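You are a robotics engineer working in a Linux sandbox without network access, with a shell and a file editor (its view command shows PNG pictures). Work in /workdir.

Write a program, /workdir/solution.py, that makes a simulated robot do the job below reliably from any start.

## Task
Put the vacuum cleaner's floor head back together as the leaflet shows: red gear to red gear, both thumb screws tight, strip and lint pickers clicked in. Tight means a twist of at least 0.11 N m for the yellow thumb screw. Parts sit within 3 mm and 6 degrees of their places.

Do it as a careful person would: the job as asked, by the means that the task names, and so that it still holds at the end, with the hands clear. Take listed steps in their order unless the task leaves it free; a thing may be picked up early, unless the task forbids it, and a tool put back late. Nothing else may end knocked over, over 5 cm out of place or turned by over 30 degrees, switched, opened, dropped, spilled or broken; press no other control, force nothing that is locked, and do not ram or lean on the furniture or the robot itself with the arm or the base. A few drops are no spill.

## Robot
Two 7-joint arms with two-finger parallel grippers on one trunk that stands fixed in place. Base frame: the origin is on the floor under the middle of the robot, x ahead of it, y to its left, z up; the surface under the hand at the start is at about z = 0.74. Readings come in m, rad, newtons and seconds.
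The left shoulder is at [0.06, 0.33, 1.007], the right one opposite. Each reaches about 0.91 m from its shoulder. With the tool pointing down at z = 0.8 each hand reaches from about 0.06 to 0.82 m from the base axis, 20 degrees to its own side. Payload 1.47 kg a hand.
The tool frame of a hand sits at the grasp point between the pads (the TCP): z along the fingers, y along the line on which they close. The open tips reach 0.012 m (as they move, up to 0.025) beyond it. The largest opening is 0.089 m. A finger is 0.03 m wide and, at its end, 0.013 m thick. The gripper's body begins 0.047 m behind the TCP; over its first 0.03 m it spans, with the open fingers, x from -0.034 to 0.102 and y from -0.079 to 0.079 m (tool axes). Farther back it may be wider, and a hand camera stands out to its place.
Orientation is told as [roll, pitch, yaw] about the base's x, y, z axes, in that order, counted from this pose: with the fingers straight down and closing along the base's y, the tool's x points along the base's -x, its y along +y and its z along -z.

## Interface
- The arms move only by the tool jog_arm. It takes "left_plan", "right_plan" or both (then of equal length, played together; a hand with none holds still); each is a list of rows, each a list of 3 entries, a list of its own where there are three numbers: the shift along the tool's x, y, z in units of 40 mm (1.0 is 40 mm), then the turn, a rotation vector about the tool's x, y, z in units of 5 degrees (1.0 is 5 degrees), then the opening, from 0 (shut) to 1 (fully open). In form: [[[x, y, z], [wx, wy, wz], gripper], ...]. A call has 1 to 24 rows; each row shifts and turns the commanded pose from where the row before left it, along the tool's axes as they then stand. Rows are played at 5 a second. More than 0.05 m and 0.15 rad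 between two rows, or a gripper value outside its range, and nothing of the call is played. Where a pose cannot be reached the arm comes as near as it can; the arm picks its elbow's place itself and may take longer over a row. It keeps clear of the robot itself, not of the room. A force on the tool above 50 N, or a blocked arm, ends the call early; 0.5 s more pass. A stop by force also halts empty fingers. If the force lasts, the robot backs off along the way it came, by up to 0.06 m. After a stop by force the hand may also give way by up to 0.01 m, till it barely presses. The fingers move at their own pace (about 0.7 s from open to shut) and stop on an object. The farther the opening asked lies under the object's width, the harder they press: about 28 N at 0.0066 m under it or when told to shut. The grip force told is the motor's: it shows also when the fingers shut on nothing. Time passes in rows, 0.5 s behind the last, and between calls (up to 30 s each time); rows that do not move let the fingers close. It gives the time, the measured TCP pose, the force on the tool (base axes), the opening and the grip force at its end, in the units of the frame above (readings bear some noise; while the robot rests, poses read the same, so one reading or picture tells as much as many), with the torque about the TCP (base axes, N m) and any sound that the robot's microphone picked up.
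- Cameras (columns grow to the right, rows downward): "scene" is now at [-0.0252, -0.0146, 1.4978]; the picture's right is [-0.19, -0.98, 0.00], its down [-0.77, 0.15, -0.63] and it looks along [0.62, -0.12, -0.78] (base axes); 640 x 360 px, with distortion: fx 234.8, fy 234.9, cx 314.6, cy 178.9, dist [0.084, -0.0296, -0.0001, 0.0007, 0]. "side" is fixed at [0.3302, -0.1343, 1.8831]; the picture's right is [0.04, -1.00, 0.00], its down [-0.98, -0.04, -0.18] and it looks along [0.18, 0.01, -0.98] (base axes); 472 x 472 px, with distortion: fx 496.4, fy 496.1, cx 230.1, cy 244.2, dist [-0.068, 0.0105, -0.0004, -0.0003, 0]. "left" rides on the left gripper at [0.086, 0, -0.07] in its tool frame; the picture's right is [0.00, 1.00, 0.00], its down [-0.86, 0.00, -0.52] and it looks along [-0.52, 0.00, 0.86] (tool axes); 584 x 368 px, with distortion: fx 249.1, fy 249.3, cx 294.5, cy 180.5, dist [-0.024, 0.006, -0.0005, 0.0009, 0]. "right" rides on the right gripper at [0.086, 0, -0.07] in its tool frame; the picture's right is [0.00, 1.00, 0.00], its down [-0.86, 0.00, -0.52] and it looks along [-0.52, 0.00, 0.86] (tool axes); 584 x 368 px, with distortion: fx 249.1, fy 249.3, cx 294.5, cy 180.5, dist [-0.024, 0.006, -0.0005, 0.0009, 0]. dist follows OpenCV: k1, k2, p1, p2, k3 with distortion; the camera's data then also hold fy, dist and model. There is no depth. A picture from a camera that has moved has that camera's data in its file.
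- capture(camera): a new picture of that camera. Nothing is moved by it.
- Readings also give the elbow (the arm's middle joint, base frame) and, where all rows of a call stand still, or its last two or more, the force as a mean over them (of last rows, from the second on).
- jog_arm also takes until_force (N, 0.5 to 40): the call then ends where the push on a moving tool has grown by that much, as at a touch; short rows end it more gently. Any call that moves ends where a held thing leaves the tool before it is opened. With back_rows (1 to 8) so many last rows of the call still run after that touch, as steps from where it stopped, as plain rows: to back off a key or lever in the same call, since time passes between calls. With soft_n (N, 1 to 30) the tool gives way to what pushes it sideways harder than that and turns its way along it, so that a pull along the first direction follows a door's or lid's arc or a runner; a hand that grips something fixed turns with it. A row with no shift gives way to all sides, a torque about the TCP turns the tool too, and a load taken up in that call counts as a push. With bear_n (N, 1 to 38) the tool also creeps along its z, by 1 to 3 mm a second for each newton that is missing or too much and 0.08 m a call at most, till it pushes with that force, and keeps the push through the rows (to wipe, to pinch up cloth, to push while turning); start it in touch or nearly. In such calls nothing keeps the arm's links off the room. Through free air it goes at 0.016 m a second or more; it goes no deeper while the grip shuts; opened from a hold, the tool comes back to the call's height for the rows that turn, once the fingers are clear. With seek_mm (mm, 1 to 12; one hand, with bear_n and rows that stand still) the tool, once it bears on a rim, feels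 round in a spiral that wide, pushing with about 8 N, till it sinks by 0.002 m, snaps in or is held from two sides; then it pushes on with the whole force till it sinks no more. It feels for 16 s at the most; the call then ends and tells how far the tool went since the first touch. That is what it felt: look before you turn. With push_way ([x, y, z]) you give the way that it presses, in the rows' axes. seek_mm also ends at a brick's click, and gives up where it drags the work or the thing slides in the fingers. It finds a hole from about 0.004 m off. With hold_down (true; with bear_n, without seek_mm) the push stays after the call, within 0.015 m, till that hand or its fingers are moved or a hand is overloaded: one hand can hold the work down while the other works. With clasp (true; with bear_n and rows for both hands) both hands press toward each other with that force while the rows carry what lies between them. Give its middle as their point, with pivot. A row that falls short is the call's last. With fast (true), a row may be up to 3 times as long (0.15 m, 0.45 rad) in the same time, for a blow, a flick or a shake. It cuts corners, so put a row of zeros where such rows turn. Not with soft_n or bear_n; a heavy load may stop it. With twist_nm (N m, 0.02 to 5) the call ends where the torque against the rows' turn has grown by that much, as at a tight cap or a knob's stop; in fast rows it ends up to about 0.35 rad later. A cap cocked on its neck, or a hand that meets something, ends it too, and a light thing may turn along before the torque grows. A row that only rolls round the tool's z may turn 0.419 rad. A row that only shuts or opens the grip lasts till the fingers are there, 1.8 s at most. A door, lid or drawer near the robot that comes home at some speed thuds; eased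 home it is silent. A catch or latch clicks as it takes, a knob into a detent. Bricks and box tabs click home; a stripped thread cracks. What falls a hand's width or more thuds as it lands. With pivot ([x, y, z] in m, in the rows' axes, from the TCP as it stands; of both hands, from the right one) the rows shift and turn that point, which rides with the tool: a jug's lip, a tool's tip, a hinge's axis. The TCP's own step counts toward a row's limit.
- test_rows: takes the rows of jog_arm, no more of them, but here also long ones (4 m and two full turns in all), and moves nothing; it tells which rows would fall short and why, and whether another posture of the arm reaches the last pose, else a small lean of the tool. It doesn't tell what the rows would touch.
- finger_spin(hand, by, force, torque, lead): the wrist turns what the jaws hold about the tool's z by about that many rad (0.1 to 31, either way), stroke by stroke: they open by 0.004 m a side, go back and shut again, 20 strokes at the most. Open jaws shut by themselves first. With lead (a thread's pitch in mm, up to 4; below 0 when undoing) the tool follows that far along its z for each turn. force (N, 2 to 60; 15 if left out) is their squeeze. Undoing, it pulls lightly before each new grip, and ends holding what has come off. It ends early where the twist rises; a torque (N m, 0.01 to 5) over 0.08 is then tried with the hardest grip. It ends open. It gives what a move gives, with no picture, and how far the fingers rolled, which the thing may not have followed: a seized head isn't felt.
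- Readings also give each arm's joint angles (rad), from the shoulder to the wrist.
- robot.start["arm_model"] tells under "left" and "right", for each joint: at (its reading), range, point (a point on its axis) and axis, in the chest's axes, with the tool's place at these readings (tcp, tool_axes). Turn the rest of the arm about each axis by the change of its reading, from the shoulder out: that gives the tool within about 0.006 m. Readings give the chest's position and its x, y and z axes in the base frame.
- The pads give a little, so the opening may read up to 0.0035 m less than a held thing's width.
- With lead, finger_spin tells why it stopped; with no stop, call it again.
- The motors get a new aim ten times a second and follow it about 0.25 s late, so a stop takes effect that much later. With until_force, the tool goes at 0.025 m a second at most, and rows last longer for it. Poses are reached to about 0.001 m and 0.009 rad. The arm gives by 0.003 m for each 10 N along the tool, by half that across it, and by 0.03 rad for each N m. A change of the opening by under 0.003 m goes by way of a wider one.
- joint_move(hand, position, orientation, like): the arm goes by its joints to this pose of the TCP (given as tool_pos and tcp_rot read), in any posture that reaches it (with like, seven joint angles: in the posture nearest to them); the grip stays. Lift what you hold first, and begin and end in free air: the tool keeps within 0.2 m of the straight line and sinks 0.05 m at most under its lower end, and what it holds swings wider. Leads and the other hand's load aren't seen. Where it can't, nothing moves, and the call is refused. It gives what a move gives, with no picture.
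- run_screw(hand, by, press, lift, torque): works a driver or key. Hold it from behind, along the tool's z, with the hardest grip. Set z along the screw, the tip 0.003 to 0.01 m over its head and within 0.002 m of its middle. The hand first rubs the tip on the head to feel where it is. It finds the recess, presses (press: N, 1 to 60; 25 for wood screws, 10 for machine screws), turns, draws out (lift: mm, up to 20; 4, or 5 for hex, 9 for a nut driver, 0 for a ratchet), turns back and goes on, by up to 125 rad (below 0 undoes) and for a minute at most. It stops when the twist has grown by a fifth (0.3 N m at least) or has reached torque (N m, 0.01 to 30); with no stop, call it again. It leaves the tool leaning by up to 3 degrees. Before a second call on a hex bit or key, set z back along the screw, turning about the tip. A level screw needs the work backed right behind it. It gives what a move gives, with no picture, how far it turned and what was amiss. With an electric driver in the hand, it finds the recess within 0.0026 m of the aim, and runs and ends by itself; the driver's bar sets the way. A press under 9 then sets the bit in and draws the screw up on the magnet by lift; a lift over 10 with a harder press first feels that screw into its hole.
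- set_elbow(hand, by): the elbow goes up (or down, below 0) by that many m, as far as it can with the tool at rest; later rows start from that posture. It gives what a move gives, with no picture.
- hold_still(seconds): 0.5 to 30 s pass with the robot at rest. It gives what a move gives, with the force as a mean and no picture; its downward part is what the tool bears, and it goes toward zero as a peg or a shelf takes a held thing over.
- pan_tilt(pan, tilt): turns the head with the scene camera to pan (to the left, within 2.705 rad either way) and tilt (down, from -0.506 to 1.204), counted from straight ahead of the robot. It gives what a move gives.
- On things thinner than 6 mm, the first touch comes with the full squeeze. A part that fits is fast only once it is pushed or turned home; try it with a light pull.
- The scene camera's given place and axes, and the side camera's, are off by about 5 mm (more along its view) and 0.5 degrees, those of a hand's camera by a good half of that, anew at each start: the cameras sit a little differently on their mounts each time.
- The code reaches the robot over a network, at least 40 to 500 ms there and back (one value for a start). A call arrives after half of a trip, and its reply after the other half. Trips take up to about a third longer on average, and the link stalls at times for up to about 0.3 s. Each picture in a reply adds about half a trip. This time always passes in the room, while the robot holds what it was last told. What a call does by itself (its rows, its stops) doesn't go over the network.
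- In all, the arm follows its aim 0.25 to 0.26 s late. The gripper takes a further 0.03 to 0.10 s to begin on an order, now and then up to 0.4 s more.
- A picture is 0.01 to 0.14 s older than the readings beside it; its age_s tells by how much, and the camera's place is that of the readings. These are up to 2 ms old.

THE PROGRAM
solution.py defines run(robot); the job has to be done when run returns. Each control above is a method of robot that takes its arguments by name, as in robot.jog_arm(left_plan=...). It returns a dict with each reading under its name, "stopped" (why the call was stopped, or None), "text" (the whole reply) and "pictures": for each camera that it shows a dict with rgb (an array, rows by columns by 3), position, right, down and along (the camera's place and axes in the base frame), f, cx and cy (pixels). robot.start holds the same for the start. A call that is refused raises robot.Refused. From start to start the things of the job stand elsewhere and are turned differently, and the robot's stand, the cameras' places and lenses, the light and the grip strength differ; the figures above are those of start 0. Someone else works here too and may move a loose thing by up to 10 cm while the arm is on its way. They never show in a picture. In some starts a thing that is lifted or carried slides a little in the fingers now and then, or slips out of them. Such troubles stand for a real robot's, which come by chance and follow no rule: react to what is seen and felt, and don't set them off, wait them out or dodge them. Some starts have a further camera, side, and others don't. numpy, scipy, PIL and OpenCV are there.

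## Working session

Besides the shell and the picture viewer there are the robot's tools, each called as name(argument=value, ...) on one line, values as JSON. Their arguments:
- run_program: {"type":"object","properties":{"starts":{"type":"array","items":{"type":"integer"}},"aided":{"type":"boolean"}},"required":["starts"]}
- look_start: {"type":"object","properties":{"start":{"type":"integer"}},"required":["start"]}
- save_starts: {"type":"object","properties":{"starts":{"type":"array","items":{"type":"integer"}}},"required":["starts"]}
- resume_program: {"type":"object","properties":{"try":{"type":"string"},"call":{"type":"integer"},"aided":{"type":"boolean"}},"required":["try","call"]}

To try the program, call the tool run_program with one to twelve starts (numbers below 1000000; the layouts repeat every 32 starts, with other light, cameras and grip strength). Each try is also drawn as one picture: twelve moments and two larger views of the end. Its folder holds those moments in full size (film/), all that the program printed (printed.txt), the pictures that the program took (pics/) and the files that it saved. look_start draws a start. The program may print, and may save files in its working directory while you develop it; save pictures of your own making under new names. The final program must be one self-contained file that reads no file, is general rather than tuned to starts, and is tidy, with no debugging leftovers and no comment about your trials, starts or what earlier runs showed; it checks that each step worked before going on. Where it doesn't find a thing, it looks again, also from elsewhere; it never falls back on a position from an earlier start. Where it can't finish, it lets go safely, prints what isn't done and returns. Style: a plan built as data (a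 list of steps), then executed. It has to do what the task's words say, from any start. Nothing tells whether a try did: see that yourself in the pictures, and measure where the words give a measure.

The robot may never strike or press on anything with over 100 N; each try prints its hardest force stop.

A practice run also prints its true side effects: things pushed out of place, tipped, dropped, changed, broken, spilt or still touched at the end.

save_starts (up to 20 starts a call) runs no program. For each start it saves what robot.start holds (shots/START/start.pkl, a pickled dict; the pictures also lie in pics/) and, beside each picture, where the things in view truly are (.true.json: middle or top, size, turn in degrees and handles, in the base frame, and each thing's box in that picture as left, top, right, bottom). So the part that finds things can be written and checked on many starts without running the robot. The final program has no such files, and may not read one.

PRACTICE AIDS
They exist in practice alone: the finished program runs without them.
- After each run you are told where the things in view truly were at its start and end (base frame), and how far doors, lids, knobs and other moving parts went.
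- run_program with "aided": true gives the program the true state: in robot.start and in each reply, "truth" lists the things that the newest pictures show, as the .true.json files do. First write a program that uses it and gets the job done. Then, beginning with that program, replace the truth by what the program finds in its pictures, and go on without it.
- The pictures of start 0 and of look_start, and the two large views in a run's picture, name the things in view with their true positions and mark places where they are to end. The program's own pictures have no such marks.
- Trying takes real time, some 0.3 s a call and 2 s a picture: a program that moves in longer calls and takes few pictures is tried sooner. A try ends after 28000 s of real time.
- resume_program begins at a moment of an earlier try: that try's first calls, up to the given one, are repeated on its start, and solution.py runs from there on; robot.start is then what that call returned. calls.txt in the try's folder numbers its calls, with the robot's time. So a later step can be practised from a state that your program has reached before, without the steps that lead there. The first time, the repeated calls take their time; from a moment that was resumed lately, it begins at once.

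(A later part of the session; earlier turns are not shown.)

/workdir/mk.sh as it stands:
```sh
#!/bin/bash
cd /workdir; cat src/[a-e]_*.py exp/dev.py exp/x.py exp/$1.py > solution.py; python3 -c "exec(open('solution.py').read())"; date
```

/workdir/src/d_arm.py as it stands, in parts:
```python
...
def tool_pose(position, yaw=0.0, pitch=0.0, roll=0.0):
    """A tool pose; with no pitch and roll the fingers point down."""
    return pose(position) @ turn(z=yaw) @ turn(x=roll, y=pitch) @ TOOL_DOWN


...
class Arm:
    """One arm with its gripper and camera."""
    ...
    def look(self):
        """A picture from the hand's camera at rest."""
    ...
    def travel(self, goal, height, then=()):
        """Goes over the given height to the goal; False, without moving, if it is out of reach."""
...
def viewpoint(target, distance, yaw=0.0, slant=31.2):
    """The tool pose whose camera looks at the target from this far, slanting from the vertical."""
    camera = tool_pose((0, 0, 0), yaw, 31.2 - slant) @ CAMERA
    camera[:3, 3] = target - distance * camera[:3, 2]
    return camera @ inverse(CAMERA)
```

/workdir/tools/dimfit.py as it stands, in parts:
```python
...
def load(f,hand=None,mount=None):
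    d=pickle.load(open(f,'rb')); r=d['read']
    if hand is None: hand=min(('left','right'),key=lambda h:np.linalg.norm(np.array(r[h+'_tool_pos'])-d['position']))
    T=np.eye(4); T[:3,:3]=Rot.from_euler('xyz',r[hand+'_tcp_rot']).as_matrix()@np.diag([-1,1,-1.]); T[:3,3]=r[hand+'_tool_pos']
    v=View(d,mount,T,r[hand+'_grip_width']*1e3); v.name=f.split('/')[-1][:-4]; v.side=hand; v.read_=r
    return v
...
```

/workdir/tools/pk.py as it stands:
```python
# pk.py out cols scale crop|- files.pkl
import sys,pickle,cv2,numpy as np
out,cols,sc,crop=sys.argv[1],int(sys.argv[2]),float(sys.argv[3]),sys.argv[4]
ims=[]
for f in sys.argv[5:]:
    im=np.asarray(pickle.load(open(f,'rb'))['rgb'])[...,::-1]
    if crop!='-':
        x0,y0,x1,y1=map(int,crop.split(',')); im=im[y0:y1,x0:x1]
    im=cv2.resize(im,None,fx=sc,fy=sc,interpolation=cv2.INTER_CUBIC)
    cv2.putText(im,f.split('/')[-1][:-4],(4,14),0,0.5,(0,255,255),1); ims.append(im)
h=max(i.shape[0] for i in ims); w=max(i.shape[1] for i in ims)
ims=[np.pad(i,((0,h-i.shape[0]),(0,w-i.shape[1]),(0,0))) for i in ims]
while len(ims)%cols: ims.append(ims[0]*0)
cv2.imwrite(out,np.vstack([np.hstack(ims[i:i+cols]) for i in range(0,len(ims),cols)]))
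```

```bash
cd /workdir
python3 - <<'E'
import pickle,numpy as np
for s in range(32):
    d=pickle.load(open(f'shots/{s}/start.pkl','rb'))
    print(s,d['left_tool_pos'],d['left_tcp_rot'],d['right_tool_pos'],d['right_tcp_rot'],d['chest position'],d['left_joint angles'][6],d['right_joint angles'][6])
print(d['arm_model']['right'])
E
```

```text
0 [0.4307, 0.1699, 1.0236] [0.0, 0.0, 0.0] [0.6014, -0.2596, 0.9956] [0.0, 0.0, 0.0] [-0.0, 0.0, 1.007] -2.676 -2.541
1 [0.4145, 0.2058, 1.0731] [0.0, 0.0, 0.0] [0.3694, -0.1297, 1.0791] [0.0, 0.0, 0.0] [-0.0001, 0.0001, 1.007] -2.716 -2.419
2 [0.4299, 0.1716, 1.0653] [0.0, 0.0, 0.0] [0.4342, -0.1599, 0.999] [0.0, 0.0, 0.0] [0.0, 0.0001, 1.0072] -2.677 -2.456
3 [0.3852, 0.0718, 1.0652] [0.0, 0.0, 0.0] [0.4684, -0.3395, 1.0359] [0.0, 0.0, 0.0] [-0.0001, 0.0, 1.007] -2.445 -2.81
4 [0.4495, 0.1104, 1.019] [0.0, 0.0, 0.0] [0.4291, -0.3179, 1.0156] [0.0, 0.0, 0.0] [-0.0001, 0.0001, 1.0069] -2.632 2.684
5 [0.4567, 0.2563, 1.015] [0.0, 0.0, 0.0] [0.4109, -0.2131, 1.0413] [0.0, -0.002, -0.002] [0.0001, -0.0002, 1.0071] -2.608 -2.412
6 [0.4483, 0.1151, 1.0495] [0.0, 0.0, 0.0] [0.4572, -0.2804, 1.0184] [0.0, 0.0, 0.0] [0.0, 0.0001, 1.0069] -2.615 -2.693
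7 [0.4239, 0.1863, 1.0422] [0.0, 0.0, 0.0] [0.4399, -0.144, 1.0622] [0.0, -0.002, -0.002] [-0.0, 0.0, 1.007] -2.691 -2.45
8 [0.4245, 0.1844, 1.0181] [0.0, 0.0, 0.0] [0.579, -0.2482, 0.9872] [0.0, 0.0, 0.0] [-0.0002, 0.0, 1.0071] -2.691 -2.508
9 [0.4222, 0.1895, 1.05] [0.0, 0.0, 0.0] [0.4206, -0.1931, 1.0662] [0.0, 0.0, 0.0] [-0.0, -0.0001, 1.007] -2.695 -2.428
10 [0.4191, 0.1968, 1.017] [0.0, 0.0, 0.0] [0.363, -0.1468, 1.0887] [0.0, 0.0, 0.0] [0.0, -0.0, 1.0071] -2.704 -2.435
11 [0.4277, 0.1769, 1.0315] [0.0, 0.0, 0.0] [0.4221, -0.1901, 1.0834] [0.0, 0.0, 0.0] [-0.0001, 0.0, 1.007] -2.683 -2.436
12 [0.4136, 0.3315, 1.0863] [0.0, 0.0, 0.0] [0.3871, -0.0604, 1.0695] [0.0, 0.0, 0.0] [0.0001, -0.0, 1.0071] -2.536 -2.456
13 [0.3723, 0.121, 1.07] [0.0, 0.0, 0.0] [0.425, -0.1833, 1.0804] [0.0, 0.0, 0.0] [-0.0, -0.0002, 1.0071] -2.416 -2.436
14 [0.4271, 0.1781, 1.0554] [0.0, 0.0, 0.0] [0.4558, -0.2325, 0.9976] [0.0, 0.0, 0.0] [-0.0001, -0.0, 1.0068] -2.684 -2.433
15 [0.4432, 0.1336, 1.016] [0.0, 0.0, 0.0] [0.5081, -0.3143, 0.9822] [0.0, 0.0, 0.0] [0.0, -0.0, 1.0069] -2.634 -2.761
16 [0.3942, 0.2424, 1.0473] [0.0, -0.002, 0.0] [0.4514, -0.1017, 1.0397] [0.0, 0.0, 0.0] [-0.0002, -0.0001, 1.0071] -2.347 -2.613
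17 [0.4669, 0.2771, 0.9829] [0.0, 0.0, 0.0] [0.4461, -0.1231, 0.994] [0.0, 0.0, 0.0] [-0.0001, 0.0, 1.0069] -2.632 -2.628
18 [0.3727, 0.1194, 1.0779] [0.0, 0.0, 0.0] [0.4288, -0.1743, 1.027] [0.0, 0.0, 0.0] [-0.0, 0.0002, 1.007] -2.417 -2.438
19 [0.4391, 0.1466, 1.04] [0.0, 0.0, 0.0] [0.5415, -0.3278, 0.9824] [0.0, -0.002, -0.002] [-0.0002, -0.0, 1.0069] -2.649 -2.693
20 [0.6048, 0.2242, 0.9823] [0.0, 0.0, 0.0] [0.4415, -0.1382, 1.0164] [0.0, 0.0, 0.0] [0.0, 0.0, 1.0071] -2.766 -2.594
21 [0.462, 0.2658, 1.0553] [0.0, 0.0, 0.0] [0.3708, -0.1257, 1.0728] [0.0, 0.0, 0.0] [-0.0001, -0.0, 1.0069] -2.697 -2.412
22 [0.4862, 0.2209, 0.9942] [0.0, -0.002, 0.0] [0.4261, -0.1807, 1.0394] [0.0, 0.0, 0.0] [-0.0001, 0.0, 1.0067] -2.532 -2.435
23 [0.437, 0.349, 1.0769] [-0.002, -0.002, 0.0] [0.4548, -0.0867, 0.9975] [0.0, 0.0, 0.0] [-0.0, -0.0001, 1.0072] 2.745 -2.592
24 [0.3831, 0.2592, 1.0692] [0.0, -0.002, 0.0] [0.3827, -0.0826, 1.0748] [0.0, 0.0, 0.0] [0.0001, -0.0, 1.007] -2.334 -2.457
25 [0.441, 0.2329, 0.9857] [0.0, 0.0, 0.0] [0.5266, -0.0964, 0.9847] [0.0, 0.0, 0.0] [0.0, -0.0, 1.0071] -2.787 -2.613
26 [0.4104, 0.2138, 1.0208] [0.0, 0.0, 0.0] [0.4387, -0.1473, 0.9977] [0.0, 0.0, 0.0] [0.0001, 0.0001, 1.007] -2.719 -2.473
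27 [0.428, 0.2511, 1.0464] [0.0, 0.0, 0.0] [0.4327, -0.1643, 1.0567] [0.0, -0.002, -0.002] [0.0001, 0.0001, 1.007] -2.578 -2.433
28 [0.4609, 0.2491, 1.0291] [0.0, 0.0, 0.0] [0.4169, -0.201, 1.0543] [0.0, -0.002, -0.002] [-0.0, -0.0, 1.0069] -2.637 -2.419
29 [0.4273, 0.1777, 1.0464] [0.0, 0.0, 0.0] [0.4473, -0.1183, 1.0418] [0.0, 0.0, 0.0] [0.0001, -0.0001, 1.007] -2.683 -2.62
30 [0.4367, 0.1532, 1.0421] [0.0, 0.0, 0.0] [0.4442, -0.2482, 1.0899] [0.0, 0.0, 0.0] [-0.0001, 0.0001, 1.0071] -2.658 -2.37
31 [0.3866, 0.2547, 1.0564] [0.0, 0.0, 0.0] [0.4446, -0.1282, 1.0625] [0.0, 0.0, 0.0] [-0.0, -0.0002, 1.0071] -2.494 -2.609
{'at': [0.87057, -0.16441, -0.3543, 1.9333, -0.05794, 1.36275, -2.60927], 'range': [[-3.05433, 3.05433], [-2.02458, 2.05949], [-3.05433, 3.05433], [-0.05236, 3.15905], [-3.05433, 3.05433], [-1.65806, 3.10669], [-3.05433, 3.05433]], 'point': [[0.06, -0.33, 0.0], [0.06, -0.33, 0.0], [0.0291, -0.3667, 0.2891], [0.0743, -0.3413, 0.2971], [0.3791, -0.1669, 0.3021], [0.3791, -0.1669, 0.3021], [0.4446, -0.1282, 0.2052]], 'axis': [[0.0, 0.0, 1.0], [-0.7647, 0.6444, 0.0], [-0.1055, -0.1251, 0.9865], [-0.4966, 0.8661, 0.0568], [0.843, 0.4968, -0.2063], [-0.5077, 0.8615, 0.0001], [0.0002, 0.0003, -1.0]], 'slides': [False, False, False, False, False, False, False], 'tcp': [0.4446, -0.1282, 0.0554], 'tool_axes': [[-1.0, -0.0002, -0.0002], [-0.0002, 1.0, 0.0003], [0.0002, 0.0003, -1.0]]}
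```

```bash
cd /workdir && cat > exp/e9.py <<'E'
def run(robot):
    L,R=Arm(robot,'left'),Arm(robot,'right')
    L.travel(tool_pose((0.3,0.42,1.0),0),0.98)
    for k,(x,y,d,sl) in enumerate([(0.52,-0.12,0.38,12),(0.72,-0.15,0.40,35),(0.56,-0.50,0.38,12)]):
        print(R.travel(viewpoint(np.array([x,y,.74]),d,0,sl),0.98)); R.look(f'R{k}')
    for k,(x,y,d,sl) in enumerate([(0.52,0.28,0.30,15),(0.70,0.10,0.30,25),(0.42,0.06,0.30,10)]):
        print(L.travel(viewpoint(np.array([x,y,.74]),d,0,sl),0.93)); L.look(f'L{k}')
E
./mk.sh e9
```

```text
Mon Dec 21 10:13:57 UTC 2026
```

run_program(starts=[0,1,2,3,4,5,6,7,8,9,10,11], aided=true)

```text
start 0: the program ran to its end; ended at 30 s after 26 calls; force stops 0; side effects: none; picture: runs/013_start0/film.png
truly, at the start (base frame, m): vacuum head housing middle [0.542, -0.121, 0.757], turned -85.0 degrees; brush roller middle [0.771, -0.135, 0.77], turned -93.0 degrees; sole plate middle [0.59, -0.524, 0.749], turned -166.0 degrees; white bearing block middle [0.437, 0.083, 0.755], turned 114.0 degrees; grey wheel middle [0.7, 0.154, 0.768], turned -90.0 degrees; white bearing block middle [0.543, 0.271, 0.755], turned -138.0 degrees; grey wheel middle [0.7, 0.084, 0.768], turned -90.0 degrees; rubber strip middle [0.719, -0.132, 0.754], turned -93.0 degrees; yellow thumb screw middle [0.599, 0.238, 0.752], turned 176.0 degrees; red lint picker middle [0.501, 0.102, 0.747], turned -30.0 degrees; yellow thumb screw middle [0.765, 0.102, 0.752], turned -83.0 degrees; red lint picker middle [0.565, 0.174, 0.747], turned -32.0 degrees; roller stand middle [0.749, -0.134, 0.756], turned -93.0 degrees; wheel holder middle [0.677, 0.119, 0.755], turned -90.0 degrees; leaflet middle [0.961, -0.184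, 0.873], turned -90.0 degrees
truly, at the end (base frame, m): vacuum head housing middle [0.542, -0.121, 0.757], turned -85.0 degrees; brush roller middle [0.771, -0.135, 0.77], turned -93.0 degrees; sole plate middle [0.59, -0.524, 0.749], turned -166.0 degrees; white bearing block middle [0.437, 0.083, 0.755], turned 114.0 degrees; grey wheel middle [0.7, 0.154, 0.768], turned -90.0 degrees; white bearing block middle [0.543, 0.271, 0.755], turned -138.0 degrees; grey wheel middle [0.7, 0.084, 0.768], turned -90.0 degrees; rubber strip middle [0.719, -0.132, 0.754], turned -93.0 degrees; yellow thumb screw middle [0.599, 0.238, 0.752], turned 176.0 degrees; red lint picker middle [0.501, 0.102, 0.747], turned -30.0 degrees; yellow thumb screw middle [0.765, 0.102, 0.752], turned -83.0 degrees; red lint picker middle [0.565, 0.174, 0.747], turned -32.0 degrees; wheel holder middle [0.677, 0.119, 0.755], turned -90.0 degrees; roller stand middle [0.749, -0.134, 0.756], turned -93.0 degrees
True
True
True
True
True
True

start 1: the program ran to its end; ended at 31 s after 26 calls; force stops 0; side effects: none; picture: runs/013_start1/film.png
truly, at the start (base frame, m): vacuum head housing middle [0.359, -0.16, 0.757], turned -89.0 degrees; brush roller middle [0.557, -0.169, 0.77], turned -88.0 degrees; sole plate middle [0.39, -0.488, 0.749], turned 29.0 degrees; white bearing block middle [0.652, 0.181, 0.755], turned 143.0 degrees; grey wheel middle [0.452, 0.185, 0.768], turned -92.0 degrees; white bearing block middle [0.453, 0.266, 0.755], turned -36.0 degrees; grey wheel middle [0.449, 0.115, 0.768], turned -92.0 degrees; rubber strip middle [0.505, -0.172, 0.754], turned -88.0 degrees; yellow thumb screw middle [0.536, 0.128, 0.752], turned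 58.0 degrees; red lint picker middle [0.318, 0.138, 0.747], turned -54.0 degrees; yellow thumb screw middle [0.374, 0.084, 0.757], turned -154.0 degrees; red lint picker middle [0.226, -0.025, 0.747], turned 79.0 degrees; wheel holder middle [0.427, 0.151, 0.755], turned -92.0 degrees; roller stand middle [0.535, -0.17, 0.756], turned -88.0 degrees; leaflet middle [0.729, -0.137, 0.873], turned -88.0 degrees
truly, at the end (base frame, m): vacuum head housing middle [0.359, -0.16, 0.757], turned -89.0 degrees; brush roller middle [0.557, -0.169, 0.77], turned -88.0 degrees; sole plate middle [0.39, -0.488, 0.749], turned 29.0 degrees; white bearing block middle [0.652, 0.181, 0.755], turned 143.0 degrees; grey wheel middle [0.452, 0.185, 0.768], turned -92.0 degrees; white bearing block middle [0.453, 0.266, 0.755], turned -36.0 degrees; grey wheel middle [0.449, 0.115, 0.768], turned -92.0 degrees; rubber strip middle [0.505, -0.172, 0.754], turned -88.0 degrees; yellow thumb screw middle [0.536, 0.128, 0.752], turned 58.0 degrees; red lint picker middle [0.318, 0.138, 0.747], turned -54.0 degrees; yellow thumb screw middle [0.374, 0.084, 0.757], turned -154.0 degrees; red lint picker middle [0.226, -0.025, 0.747], turned 79.0 degrees; wheel holder middle [0.427, 0.151, 0.755], turned -92.0 degrees; roller stand middle [0.535, -0.17, 0.756], turned -88.0 degrees; leaflet middle [0.729, -0.137, 0.873], turned -88.0 degrees; roll of bin bags middle [0.849, -0.67, 0.767], turned -98.0 degrees
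True
True
True
True
True
True

start 2: the program ran to its end; ended at 24 s after 26 calls; force stops 0; side effects: none; picture: runs/013_start2/film.png
truly, at the start (base frame, m): vacuum head housing middle [0.556, -0.15, 0.757], turned -87.0 degrees; brush roller middle [0.77, -0.147, 0.77], turned -89.0 degrees; sole plate middle [0.584, -0.519, 0.749], turned 58.0 degrees; white bearing block middle [0.493, 0.019, 0.755], turned -109.0 degrees; grey wheel middle [0.759, 0.162, 0.768], turned -91.0 degrees; white bearing block middle [0.762, 0.265, 0.755], turned -81.0 degrees; grey wheel middle [0.758, 0.092, 0.768], turned -91.0 degrees; rubber strip middle [0.719, -0.148, 0.754], turned -89.0 degrees; yellow thumb screw middle [0.529, 0.284, 0.752], turned -63.0 degrees; red lint picker middle [0.623, 0.171, 0.747], turned 124.0 degrees; yellow thumb screw middle [0.611, 0.112, 0.752], turned 99.0 degrees; red lint picker middle [0.564, 0.15, 0.747], turned 122.0 degrees; roller stand middle [0.749, -0.147, 0.756], turned -89.0 degrees; wheel holder middle [0.735, 0.127, 0.755], turned -91.0 degrees
truly, at the end (base frame, m): vacuum head housing middle [0.556, -0.15, 0.757], turned -87.0 degrees; brush roller middle [0.77, -0.147, 0.77], turned -89.0 degrees; sole plate middle [0.584, -0.519, 0.749], turned 58.0 degrees; white bearing block middle [0.493, 0.019, 0.755], turned -109.0 degrees; grey wheel middle [0.759, 0.162, 0.768], turned -91.0 degrees; white bearing block middle [0.762, 0.265, 0.755], turned -81.0 degrees; grey wheel middle [0.758, 0.092, 0.768], turned -91.0 degrees; rubber strip middle [0.719, -0.148, 0.754], turned -89.0 degrees; yellow thumb screw middle [0.529, 0.284, 0.752], turned -63.0 degrees; red lint picker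 middle [0.623, 0.171, 0.747], turned 124.0 degrees; yellow thumb screw middle [0.611, 0.112, 0.752], turned 99.0 degrees; red lint picker middle [0.564, 0.15, 0.747], turned 122.0 degrees; wheel holder middle [0.735, 0.127, 0.755], turned -91.0 degrees; roller stand middle [0.749, -0.147, 0.756], turned -89.0 degrees
True
True
True
True
True
True

start 3: the program ran to its end; ended at 27 s after 26 calls; force stops 0; side effects: none; picture: runs/013_start3/film.png
truly, at the start (base frame, m): vacuum head housing middle [0.516, -0.2, 0.757], turned -89.0 degrees; brush roller middle [0.712, -0.197, 0.77], turned -92.0 degrees; sole plate middle [0.598, -0.532, 0.749], turned -63.0 degrees; white bearing block middle [0.707, -0.007, 0.755], turned -95.0 degrees; grey wheel middle [0.629, 0.105, 0.768], turned -90.0 degrees; white bearing block middle [0.545, 0.238, 0.755], turned -27.0 degrees; grey wheel middle [0.629, 0.035, 0.768], turned -90.0 degrees; rubber strip middle [0.661, -0.195, 0.754], turned -92.0 degrees; yellow thumb screw middle [0.779, 0.109, 0.752], turned -111.0 degrees; red lint picker middle [0.409, -0.025, 0.747], turned 48.0 degrees; yellow thumb screw middle [0.483, -0.012, 0.752], turned 16.0 degrees; red lint picker middle [0.454, 0.137, 0.747], turned -88.0 degrees; wheel holder middle [0.605, 0.07, 0.755], turned -90.0 degrees; roller stand middle [0.691, -0.197, 0.756], turned -92.0 degrees
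truly, at the end (base frame, m): vacuum head housing middle [0.516, -0.2, 0.757], turned -89.0 degrees; brush roller middle [0.712, -0.197, 0.77], turned -92.0 degrees; sole plate middle [0.598, -0.532, 0.749], turned -63.0 degrees; white bearing block middle [0.707, -0.007, 0.755], turned -95.0 degrees; grey wheel middle [0.629, 0.105, 0.768], turned -90.0 degrees; white bearing block middle [0.545, 0.238, 0.755], turned -27.0 degrees; grey wheel middle [0.629, 0.035, 0.768], turned -90.0 degrees; rubber strip middle [0.661, -0.195, 0.754], turned -92.0 degrees; yellow thumb screw middle [0.779, 0.109, 0.752], turned -111.0 degrees; red lint picker middle [0.409, -0.025, 0.747], turned 48.0 degrees; yellow thumb screw middle [0.483, -0.012, 0.752], turned 16.0 degrees; red lint picker middle [0.454, 0.137, 0.747], turned -88.0 degrees; wheel holder middle [0.605, 0.07, 0.755], turned -90.0 degrees; roller stand middle [0.691, -0.197, 0.756], turned -92.0 degrees
True
True
True
True
True
True

start 4: the program ran to its end; ended at 26 s after 26 calls; force stops 0; side effects: none; picture: runs/013_start4/film.png
truly, at the start (base frame, m): vacuum head housing middle [0.5, -0.246, 0.757], turned -93.0 degrees; brush roller middle [0.717, -0.277, 0.77], turned -89.0 degrees; sole plate middle [0.551, -0.582, 0.749], turned -29.0 degrees; white bearing block middle [0.387, 0.024, 0.755], turned 178.0 degrees; grey wheel middle [0.616, 0.038, 0.768], turned -96.0 degrees; white bearing block middle [0.474, 0.023, 0.755], turned 35.0 degrees; grey wheel middle [0.609, -0.032, 0.768], turned -96.0 degrees; rubber strip middle [0.666, -0.278, 0.754], turned -89.0 degrees; yellow thumb screw middle [0.799, 0.0, 0.752], turned -161.0 degrees; red lint picker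 middle [0.439, 0.007, 0.747], turned -93.0 degrees; yellow thumb screw middle [0.704, -0.06, 0.752], turned -18.0 degrees; red lint picker middle [0.489, -0.043, 0.747], turned 37.0 degrees; wheel holder middle [0.589, 0.005, 0.755], turned -96.0 degrees; roller stand middle [0.696, -0.278, 0.756], turned -89.0 degrees
truly, at the end (base frame, m): vacuum head housing middle [0.5, -0.246, 0.757], turned -93.0 degrees; brush roller middle [0.717, -0.277, 0.77], turned -89.0 degrees; sole plate middle [0.551, -0.582, 0.749], turned -29.0 degrees; white bearing block middle [0.387, 0.024, 0.755], turned 178.0 degrees; grey wheel middle [0.616, 0.038, 0.768], turned -96.0 degrees; white bearing block middle [0.474, 0.023, 0.755], turned 35.0 degrees; grey wheel middle [0.609, -0.032, 0.768], turned -96.0 degrees; rubber strip middle [0.666, -0.278, 0.754], turned -89.0 degrees; yellow thumb screw middle [0.799, 0.0, 0.752], turned -161.0 degrees; red lint picker middle [0.439, 0.007, 0.747], turned -93.0 degrees; yellow thumb screw middle [0.704, -0.06, 0.752], turned -18.0 degrees; red lint picker middle [0.489, -0.043, 0.747], turned 37.0 degrees; wheel holder middle [0.589, 0.005, 0.755], turned -96.0 degrees; roller stand middle [0.696, -0.278, 0.756], turned -89.0 degrees; leaflet middle [0.892, -0.312, 0.873], turned -91.0 degrees
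True
True
True
True
True
True

start 5: the program ran to its end; ended at 22 s after 26 calls; force stops 0; side effects: none; picture: runs/013_start5/film.png
truly, at the start (base frame, m): vacuum head housing middle [0.533, -0.177, 0.757], turned -82.0 degrees; brush roller middle [0.761, -0.131, 0.77], turned -96.0 degrees; sole plate middle [0.615, -0.497, 0.749], turned -150.0 degrees; white bearing block middle [0.771, 0.163, 0.755], turned -25.0 degrees; grey wheel middle [0.64, 0.157, 0.768], turned -95.0 degrees; white bearing block middle [0.463, 0.199, 0.755], turned 164.0 degrees; grey wheel middle [0.633, 0.088, 0.768], turned -95.0 degrees; rubber strip middle [0.71, -0.125, 0.754], turned -96.0 degrees; yellow thumb screw middle [0.541, 0.261, 0.752], turned 58.0 degrees; red lint picker middle [0.706, 0.178, 0.747], turned 78.0 degrees; yellow thumb screw middle [0.586, 0.254, 0.752], turned 27.0 degrees; red lint picker middle [0.475, 0.135, 0.747], turned 50.0 degrees; wheel holder middle [0.613, 0.125, 0.755], turned -95.0 degrees
truly, at the end (base frame, m): vacuum head housing middle [0.533, -0.177, 0.757], turned -82.0 degrees; brush roller middle [0.761, -0.131, 0.77], turned -96.0 degrees; sole plate middle [0.615, -0.497, 0.749], turned -150.0 degrees; white bearing block middle [0.771, 0.163, 0.755], turned -25.0 degrees; grey wheel middle [0.64, 0.157, 0.768], turned -95.0 degrees; white bearing block middle [0.463, 0.199, 0.755], turned 164.0 degrees; grey wheel middle [0.633, 0.088, 0.768], turned -95.0 degrees; rubber strip middle [0.71, -0.125, 0.754], turned -96.0 degrees; yellow thumb screw middle [0.541, 0.261, 0.752], turned 58.0 degrees; red lint picker middle [0.706, 0.178, 0.747], turned 78.0 degrees; yellow thumb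 screw middle [0.586, 0.254, 0.752], turned 27.0 degrees; red lint picker middle [0.475, 0.135, 0.747], turned 50.0 degrees; wheel holder middle [0.613, 0.125, 0.755], turned -95.0 degrees; roller stand middle [0.74, -0.129, 0.756], turned -96.0 degrees
True
True
True
True
True
True

start 6: the program ran to its end; ended at 28 s after 26 calls; force stops 0; side effects: none; picture: runs/013_start6/film.png
truly, at the start (base frame, m): vacuum head housing middle [0.49, -0.209, 0.757], turned 95.0 degrees; brush roller middle [0.696, -0.215, 0.77], turned -87.0 degrees; sole plate middle [0.476, -0.534, 0.749], turned -105.0 degrees; white bearing block middle [0.695, 0.083, 0.755], turned -53.0 degrees; grey wheel middle [0.629, 0.105, 0.768], turned -90.0 degrees; white bearing block middle [0.682, 0.172, 0.755], turned -113.0 degrees; grey wheel middle [0.629, 0.035, 0.768], turned -90.0 degrees; rubber strip middle [0.644, -0.217, 0.754], turned -87.0 degrees; yellow thumb screw middle [0.56, 0.033, 0.759], turned 126.0 degrees; red lint picker middle [0.47, 0.035, 0.747], turned -40.0 degrees; yellow thumb screw middle [0.482, 0.084, 0.752], turned -85.0 degrees; red lint picker middle [0.712, 0.015, 0.747], turned -44.0 degrees; wheel holder middle [0.605, 0.07, 0.755], turned -90.0 degrees; roller stand middle [0.674, -0.216, 0.756], turned -87.0 degrees
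truly, at the end (base frame, m): vacuum head housing middle [0.49, -0.209, 0.757], turned 95.0 degrees; brush roller middle [0.696, -0.215, 0.77], turned -87.0 degrees; sole plate middle [0.476, -0.534, 0.749], turned -105.0 degrees; white bearing block middle [0.695, 0.083, 0.755], turned -53.0 degrees; grey wheel middle [0.629, 0.105, 0.768], turned -90.0 degrees; white bearing block middle [0.682, 0.172, 0.755], turned -113.0 degrees; grey wheel middle [0.629, 0.035, 0.768], turned -90.0 degrees; rubber strip middle [0.644, -0.217, 0.754], turned -87.0 degrees; yellow thumb screw middle [0.56, 0.033, 0.759], turned 126.0 degrees; red lint picker middle [0.47, 0.035, 0.747], turned -40.0 degrees; yellow thumb screw middle [0.482, 0.084, 0.752], turned -85.0 degrees; red lint picker middle [0.712, 0.015, 0.747], turned -44.0 degrees; wheel holder middle [0.605, 0.07, 0.755], turned -90.0 degrees; roller stand middle [0.674, -0.216, 0.756], turned -87.0 degrees; leaflet middle [0.882, -0.284, 0.873], turned -96.0 degrees
True
True
True
True
True
True

start 7: the program ran to its end; ended at 27 s after 26 calls; force stops 0; side effects: none; picture: runs/013_start7/film.png
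truly, at the start (base frame, m): vacuum head housing middle [0.459, -0.116, 0.757], turned -91.0 degrees; brush roller middle [0.731, -0.09, 0.755], turned 91.0 degrees; sole plate middle [0.524, -0.445, 0.749], turned 163.0 degrees; white bearing block middle [0.344, 0.252, 0.755], turned 27.0 degrees; grey wheel middle [0.609, 0.17, 0.768], turned -98.0 degrees; white bearing block middle [0.492, 0.16, 0.755], turned 25.0 degrees; grey wheel middle [0.598, 0.101, 0.768], turned -98.0 degrees; rubber strip middle [0.615, -0.156, 0.754], turned -85.0 degrees; yellow thumb screw middle [0.457, 0.091, 0.752], turned 48.0 degrees; red lint picker middle [0.409, 0.124, 0.747], turned -177.0 degrees; yellow thumb screw middle [0.426, 0.317, 0.752], turned 163.0 degrees; red lint picker middle [0.32, -0.019, 0.747], turned 94.0 degrees; wheel holder middle [0.58, 0.139, 0.755], turned -98.0 degrees; roller stand middle [0.645, -0.154, 0.756], turned -85.0 degrees
truly, at the end (base frame, m): vacuum head housing middle [0.459, -0.116, 0.757], turned -91.0 degrees; brush roller middle [0.731, -0.09, 0.755], turned 91.0 degrees; sole plate middle [0.524, -0.445, 0.749], turned 163.0 degrees; white bearing block middle [0.344, 0.252, 0.755], turned 27.0 degrees; grey wheel middle [0.609, 0.17, 0.768], turned -98.0 degrees; white bearing block middle [0.492, 0.16, 0.755], turned 25.0 degrees; grey wheel middle [0.598, 0.101, 0.768], turned -98.0 degrees; rubber strip middle [0.615, -0.156, 0.754], turned -85.0 degrees; yellow thumb screw middle [0.457, 0.091, 0.752], turned 48.0 degrees; red lint picker middle [0.409, 0.124, 0.747], turned -177.0 degrees; yellow thumb screw middle [0.426, 0.317, 0.752], turned 163.0 degrees; red lint picker middle [0.32, -0.019, 0.747], turned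 94.0 degrees; wheel holder middle [0.58, 0.139, 0.755], turned -98.0 degrees; roller stand middle [0.645, -0.154, 0.756], turned -85.0 degrees
True
True
True
True
True
True

start 8: the program ran to its end; ended at 22 s after 26 calls; force stops 0; side effects: none; picture: runs/013_start8/film.png
truly, at the start (base frame, m): vacuum head housing middle [0.553, -0.149, 0.757], turned -90.0 degrees; brush roller middle [0.782, -0.127, 0.77], turned -91.0 degrees; sole plate middle [0.61, -0.464, 0.749], turned -48.0 degrees; white bearing block middle [0.81, 0.055, 0.755], turned -128.0 degrees; grey wheel middle [0.665, 0.18, 0.768], turned -108.0 degrees; white bearing block middle [0.475, 0.214, 0.755], turned -19.0 degrees; grey wheel middle [0.644, 0.113, 0.768], turned -108.0 degrees; rubber strip middle [0.73, -0.127, 0.754], turned -91.0 degrees; yellow thumb screw middle [0.742, 0.138, 0.752], turned 66.0 degrees; red lint picker middle [0.65, 0.023, 0.747], turned 164.0 degrees; yellow thumb screw middle [0.506, 0.024, 0.752], turned -94.0 degrees; red lint picker middle [0.455, 0.053, 0.747], turned -131.0 degrees; roller stand middle [0.76, -0.127, 0.756], turned -91.0 degrees; wheel holder middle [0.632, 0.154, 0.755], turned -108.0 degrees; leaflet middle [0.923, -0.242, 0.873], turned -91.0 degrees
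truly, at the end (base frame, m): vacuum head housing middle [0.553, -0.149, 0.757], turned -90.0 degrees; brush roller middle [0.782, -0.127, 0.77], turned -91.0 degrees; sole plate middle [0.61, -0.464, 0.749], turned -48.0 degrees; white bearing block middle [0.81, 0.055, 0.755], turned -128.0 degrees; grey wheel middle [0.665, 0.18, 0.768], turned -108.0 degrees; white bearing block middle [0.475, 0.214, 0.755], turned -19.0 degrees; grey wheel middle [0.644, 0.113, 0.768], turned -108.0 degrees; rubber strip middle [0.73, -0.127, 0.754], turned -91.0 degrees; yellow thumb screw middle [0.742, 0.138, 0.752], turned 66.0 degrees; red lint picker middle [0.65, 0.023, 0.747], turned 164.0 degrees; yellow thumb screw middle [0.506, 0.024, 0.752], turned -94.0 degrees; red lint picker middle [0.455, 0.053, 0.747], turned -131.0 degrees; wheel holder middle [0.632, 0.154, 0.755], turned -108.0 degrees; roller stand middle [0.76, -0.127, 0.756], turned -91.0 degrees
True
True
True
True
True
True

start 9: the program ran to its end; ended at 28 s after 26 calls; force stops 0; side effects: none; picture: runs/013_start9/film.png
truly, at the start (base frame, m): vacuum head housing middle [0.456, -0.237, 0.757], turned -89.0 degrees; brush roller middle [0.658, -0.169, 0.77], turned -85.0 degrees; sole plate middle [0.507, -0.556, 0.749], turned 52.0 degrees; white bearing block middle [0.646, 0.211, 0.755], turned 117.0 degrees; grey wheel middle [0.528, 0.073, 0.768], turned -86.0 degrees; white bearing block middle [0.545, 0.141, 0.755], turned 71.0 degrees; grey wheel middle [0.532, 0.003, 0.768], turned -86.0 degrees; rubber strip middle [0.606, -0.173, 0.754], turned -85.0 degrees; yellow thumb screw middle [0.644, 0.107, 0.752], turned -47.0 degrees; red lint picker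 middle [0.587, 0.07, 0.747], turned 93.0 degrees; yellow thumb screw middle [0.392, 0.006, 0.752], turned 126.0 degrees; red lint picker middle [0.348, -0.018, 0.747], turned 102.0 degrees; wheel holder middle [0.506, 0.037, 0.755], turned -86.0 degrees; roller stand middle [0.636, -0.17, 0.756], turned -85.0 degrees
truly, at the end (base frame, m): vacuum head housing middle [0.456, -0.237, 0.757], turned -89.0 degrees; brush roller middle [0.658, -0.169, 0.77], turned -85.0 degrees; sole plate middle [0.507, -0.556, 0.749], turned 52.0 degrees; white bearing block middle [0.646, 0.211, 0.755], turned 117.0 degrees; grey wheel middle [0.528, 0.073, 0.768], turned -86.0 degrees; white bearing block middle [0.545, 0.141, 0.755], turned 71.0 degrees; grey wheel middle [0.532, 0.003, 0.768], turned -86.0 degrees; rubber strip middle [0.606, -0.173, 0.754], turned -85.0 degrees; yellow thumb screw middle [0.644, 0.107, 0.752], turned -47.0 degrees; red lint picker middle [0.587, 0.07, 0.747], turned 93.0 degrees; yellow thumb screw middle [0.392, 0.006, 0.752], turned 126.0 degrees; red lint picker middle [0.348, -0.018, 0.747], turned 102.0 degrees; wheel holder middle [0.506, 0.037, 0.755], turned -86.0 degrees; roller stand middle [0.636, -0.17, 0.756], turned -85.0 degrees; leaflet middle [0.827, -0.298, 0.873], turned -95.0 degrees
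True
True
True
True
True
True

start 10: the program ran to its end; ended at 30 s after 26 calls; force stops 0; side effects: none; picture: runs/013_start10/film.png
truly, at the start (base frame, m): vacuum head housing middle [0.489, -0.247, 0.757], turned -93.0 degrees; brush roller middle [0.725, -0.292, 0.77], turned -87.0 degrees; sole plate middle [0.601, -0.529, 0.749], turned -1.0 degrees; white bearing block middle [0.538, 0.226, 0.755], turned 20.0 degrees; grey wheel middle [0.523, 0.086, 0.768], turned -96.0 degrees; white bearing block middle [0.378, 0.046, 0.755], turned -157.0 degrees; grey wheel middle [0.515, 0.016, 0.768], turned -96.0 degrees; rubber strip middle [0.673, -0.295, 0.754], turned -87.0 degrees; yellow thumb screw middle [0.469, -0.06, 0.752], turned -120.0 degrees; red lint picker middle [0.716, 0.143, 0.747], turned -96.0 degrees; yellow thumb screw middle [0.644, 0.053, 0.752], turned 169.0 degrees; red lint picker middle [0.666, 0.185, 0.747], turned 140.0 degrees; wheel holder middle [0.496, 0.054, 0.755], turned -96.0 degrees
truly, at the end (base frame, m): vacuum head housing middle [0.489, -0.247, 0.757], turned -93.0 degrees; brush roller middle [0.725, -0.292, 0.77], turned -87.0 degrees; sole plate middle [0.601, -0.529, 0.749], turned -1.0 degrees; white bearing block middle [0.538, 0.226, 0.755], turned 20.0 degrees; grey wheel middle [0.523, 0.086, 0.768], turned -96.0 degrees; white bearing block middle [0.378, 0.046, 0.755], turned -157.0 degrees; grey wheel middle [0.515, 0.016, 0.768], turned -96.0 degrees; rubber strip middle [0.673, -0.295, 0.754], turned -87.0 degrees; yellow thumb screw middle [0.469, -0.06, 0.752], turned -120.0 degrees; red lint picker middle [0.716, 0.143, 0.747], turned -96.0 degrees; yellow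 thumb screw middle [0.644, 0.053, 0.752], turned 169.0 degrees; red lint picker middle [0.666, 0.185, 0.747], turned 140.0 degrees; wheel holder middle [0.496, 0.054, 0.755], turned -96.0 degrees; roller stand middle [0.703, -0.294, 0.756], turned -87.0 degrees
True
True
True
True
True
True

start 11: the program ran to its end; ended at 24 s after 26 calls; force stops 0; side effects: none; picture: runs/013_start11/film.png
truly, at the start (base frame, m): vacuum head housing middle [0.549, -0.191, 0.757], turned -94.0 degrees; brush roller middle [0.77, -0.182, 0.77], turned -85.0 degrees; sole plate middle [0.647, -0.525, 0.749], turned 121.0 degrees; white bearing block middle [0.699, 0.194, 0.755], turned 120.0 degrees; grey wheel middle [0.701, 0.101, 0.768], turned -88.0 degrees; white bearing block middle [0.795, 0.045, 0.755], turned 152.0 degrees; grey wheel middle [0.704, 0.031, 0.768], turned -88.0 degrees; rubber strip middle [0.719, -0.187, 0.754], turned -85.0 degrees; yellow thumb screw middle [0.81, 0.119, 0.752], turned 168.0 degrees; red lint picker middle [0.51, -0.002, 0.747], turned 153.0 degrees; yellow thumb screw middle [0.537, 0.131, 0.752], turned 105.0 degrees; red lint picker middle [0.552, 0.042, 0.747], turned 23.0 degrees; wheel holder middle [0.679, 0.065, 0.755], turned -88.0 degrees
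truly, at the end (base frame, m): vacuum head housing middle [0.549, -0.191, 0.757], turned -94.0 degrees; brush roller middle [0.77, -0.182, 0.77], turned -85.0 degrees; sole plate middle [0.647, -0.525, 0.749], turned 121.0 degrees; white bearing block middle [0.699, 0.194, 0.755], turned 120.0 degrees; grey wheel middle [0.701, 0.101, 0.768], turned -88.0 degrees; white bearing block middle [0.795, 0.045, 0.755], turned 152.0 degrees; grey wheel middle [0.704, 0.031, 0.768], turned -88.0 degrees; rubber strip middle [0.719, -0.187, 0.754], turned -85.0 degrees; yellow thumb screw middle [0.81, 0.119, 0.752], turned 168.0 degrees; red lint picker middle [0.51, -0.002, 0.747], turned 153.0 degrees; yellow thumb screw middle [0.537, 0.131, 0.752], turned 105.0 degrees; red lint picker middle [0.552, 0.042, 0.747], turned 23.0 degrees; wheel holder middle [0.679, 0.065, 0.755], turned -88.0 degrees
True
True
True
True
True
True
```

```bash
cd /workdir; ls -l --time-style=full-iso runs/013_start*/printed.txt | cut -c30-52,68-; python3 tools/pk.py view/a.png 3 1 - runs/013_start11/[RL]?.pkl runs/013_start7/[RL]?.pkl
```

```text
026-12-21 10:15:13.0299s/013_start0/printed.txt
026-12-21 10:15:45.9059s/013_start1/printed.txt
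026-12-21 10:15:14.5059s/013_start10/printed.txt
026-12-21 10:15:42.3739s/013_start11/printed.txt
026-12-21 10:16:08.6419s/013_start2/printed.txt
026-12-21 10:15:43.9659s/013_start3/printed.txt
026-12-21 10:15:12.0579s/013_start4/printed.txt
026-12-21 10:16:09.3309s/013_start5/printed.txt
026-12-21 10:16:12.0619s/013_start6/printed.txt
026-12-21 10:15:11.7539s/013_start7/printed.txt
026-12-21 10:15:39.1339s/013_start8/printed.txt
026-12-21 10:16:14.2699s/013_start9/printed.txt
```

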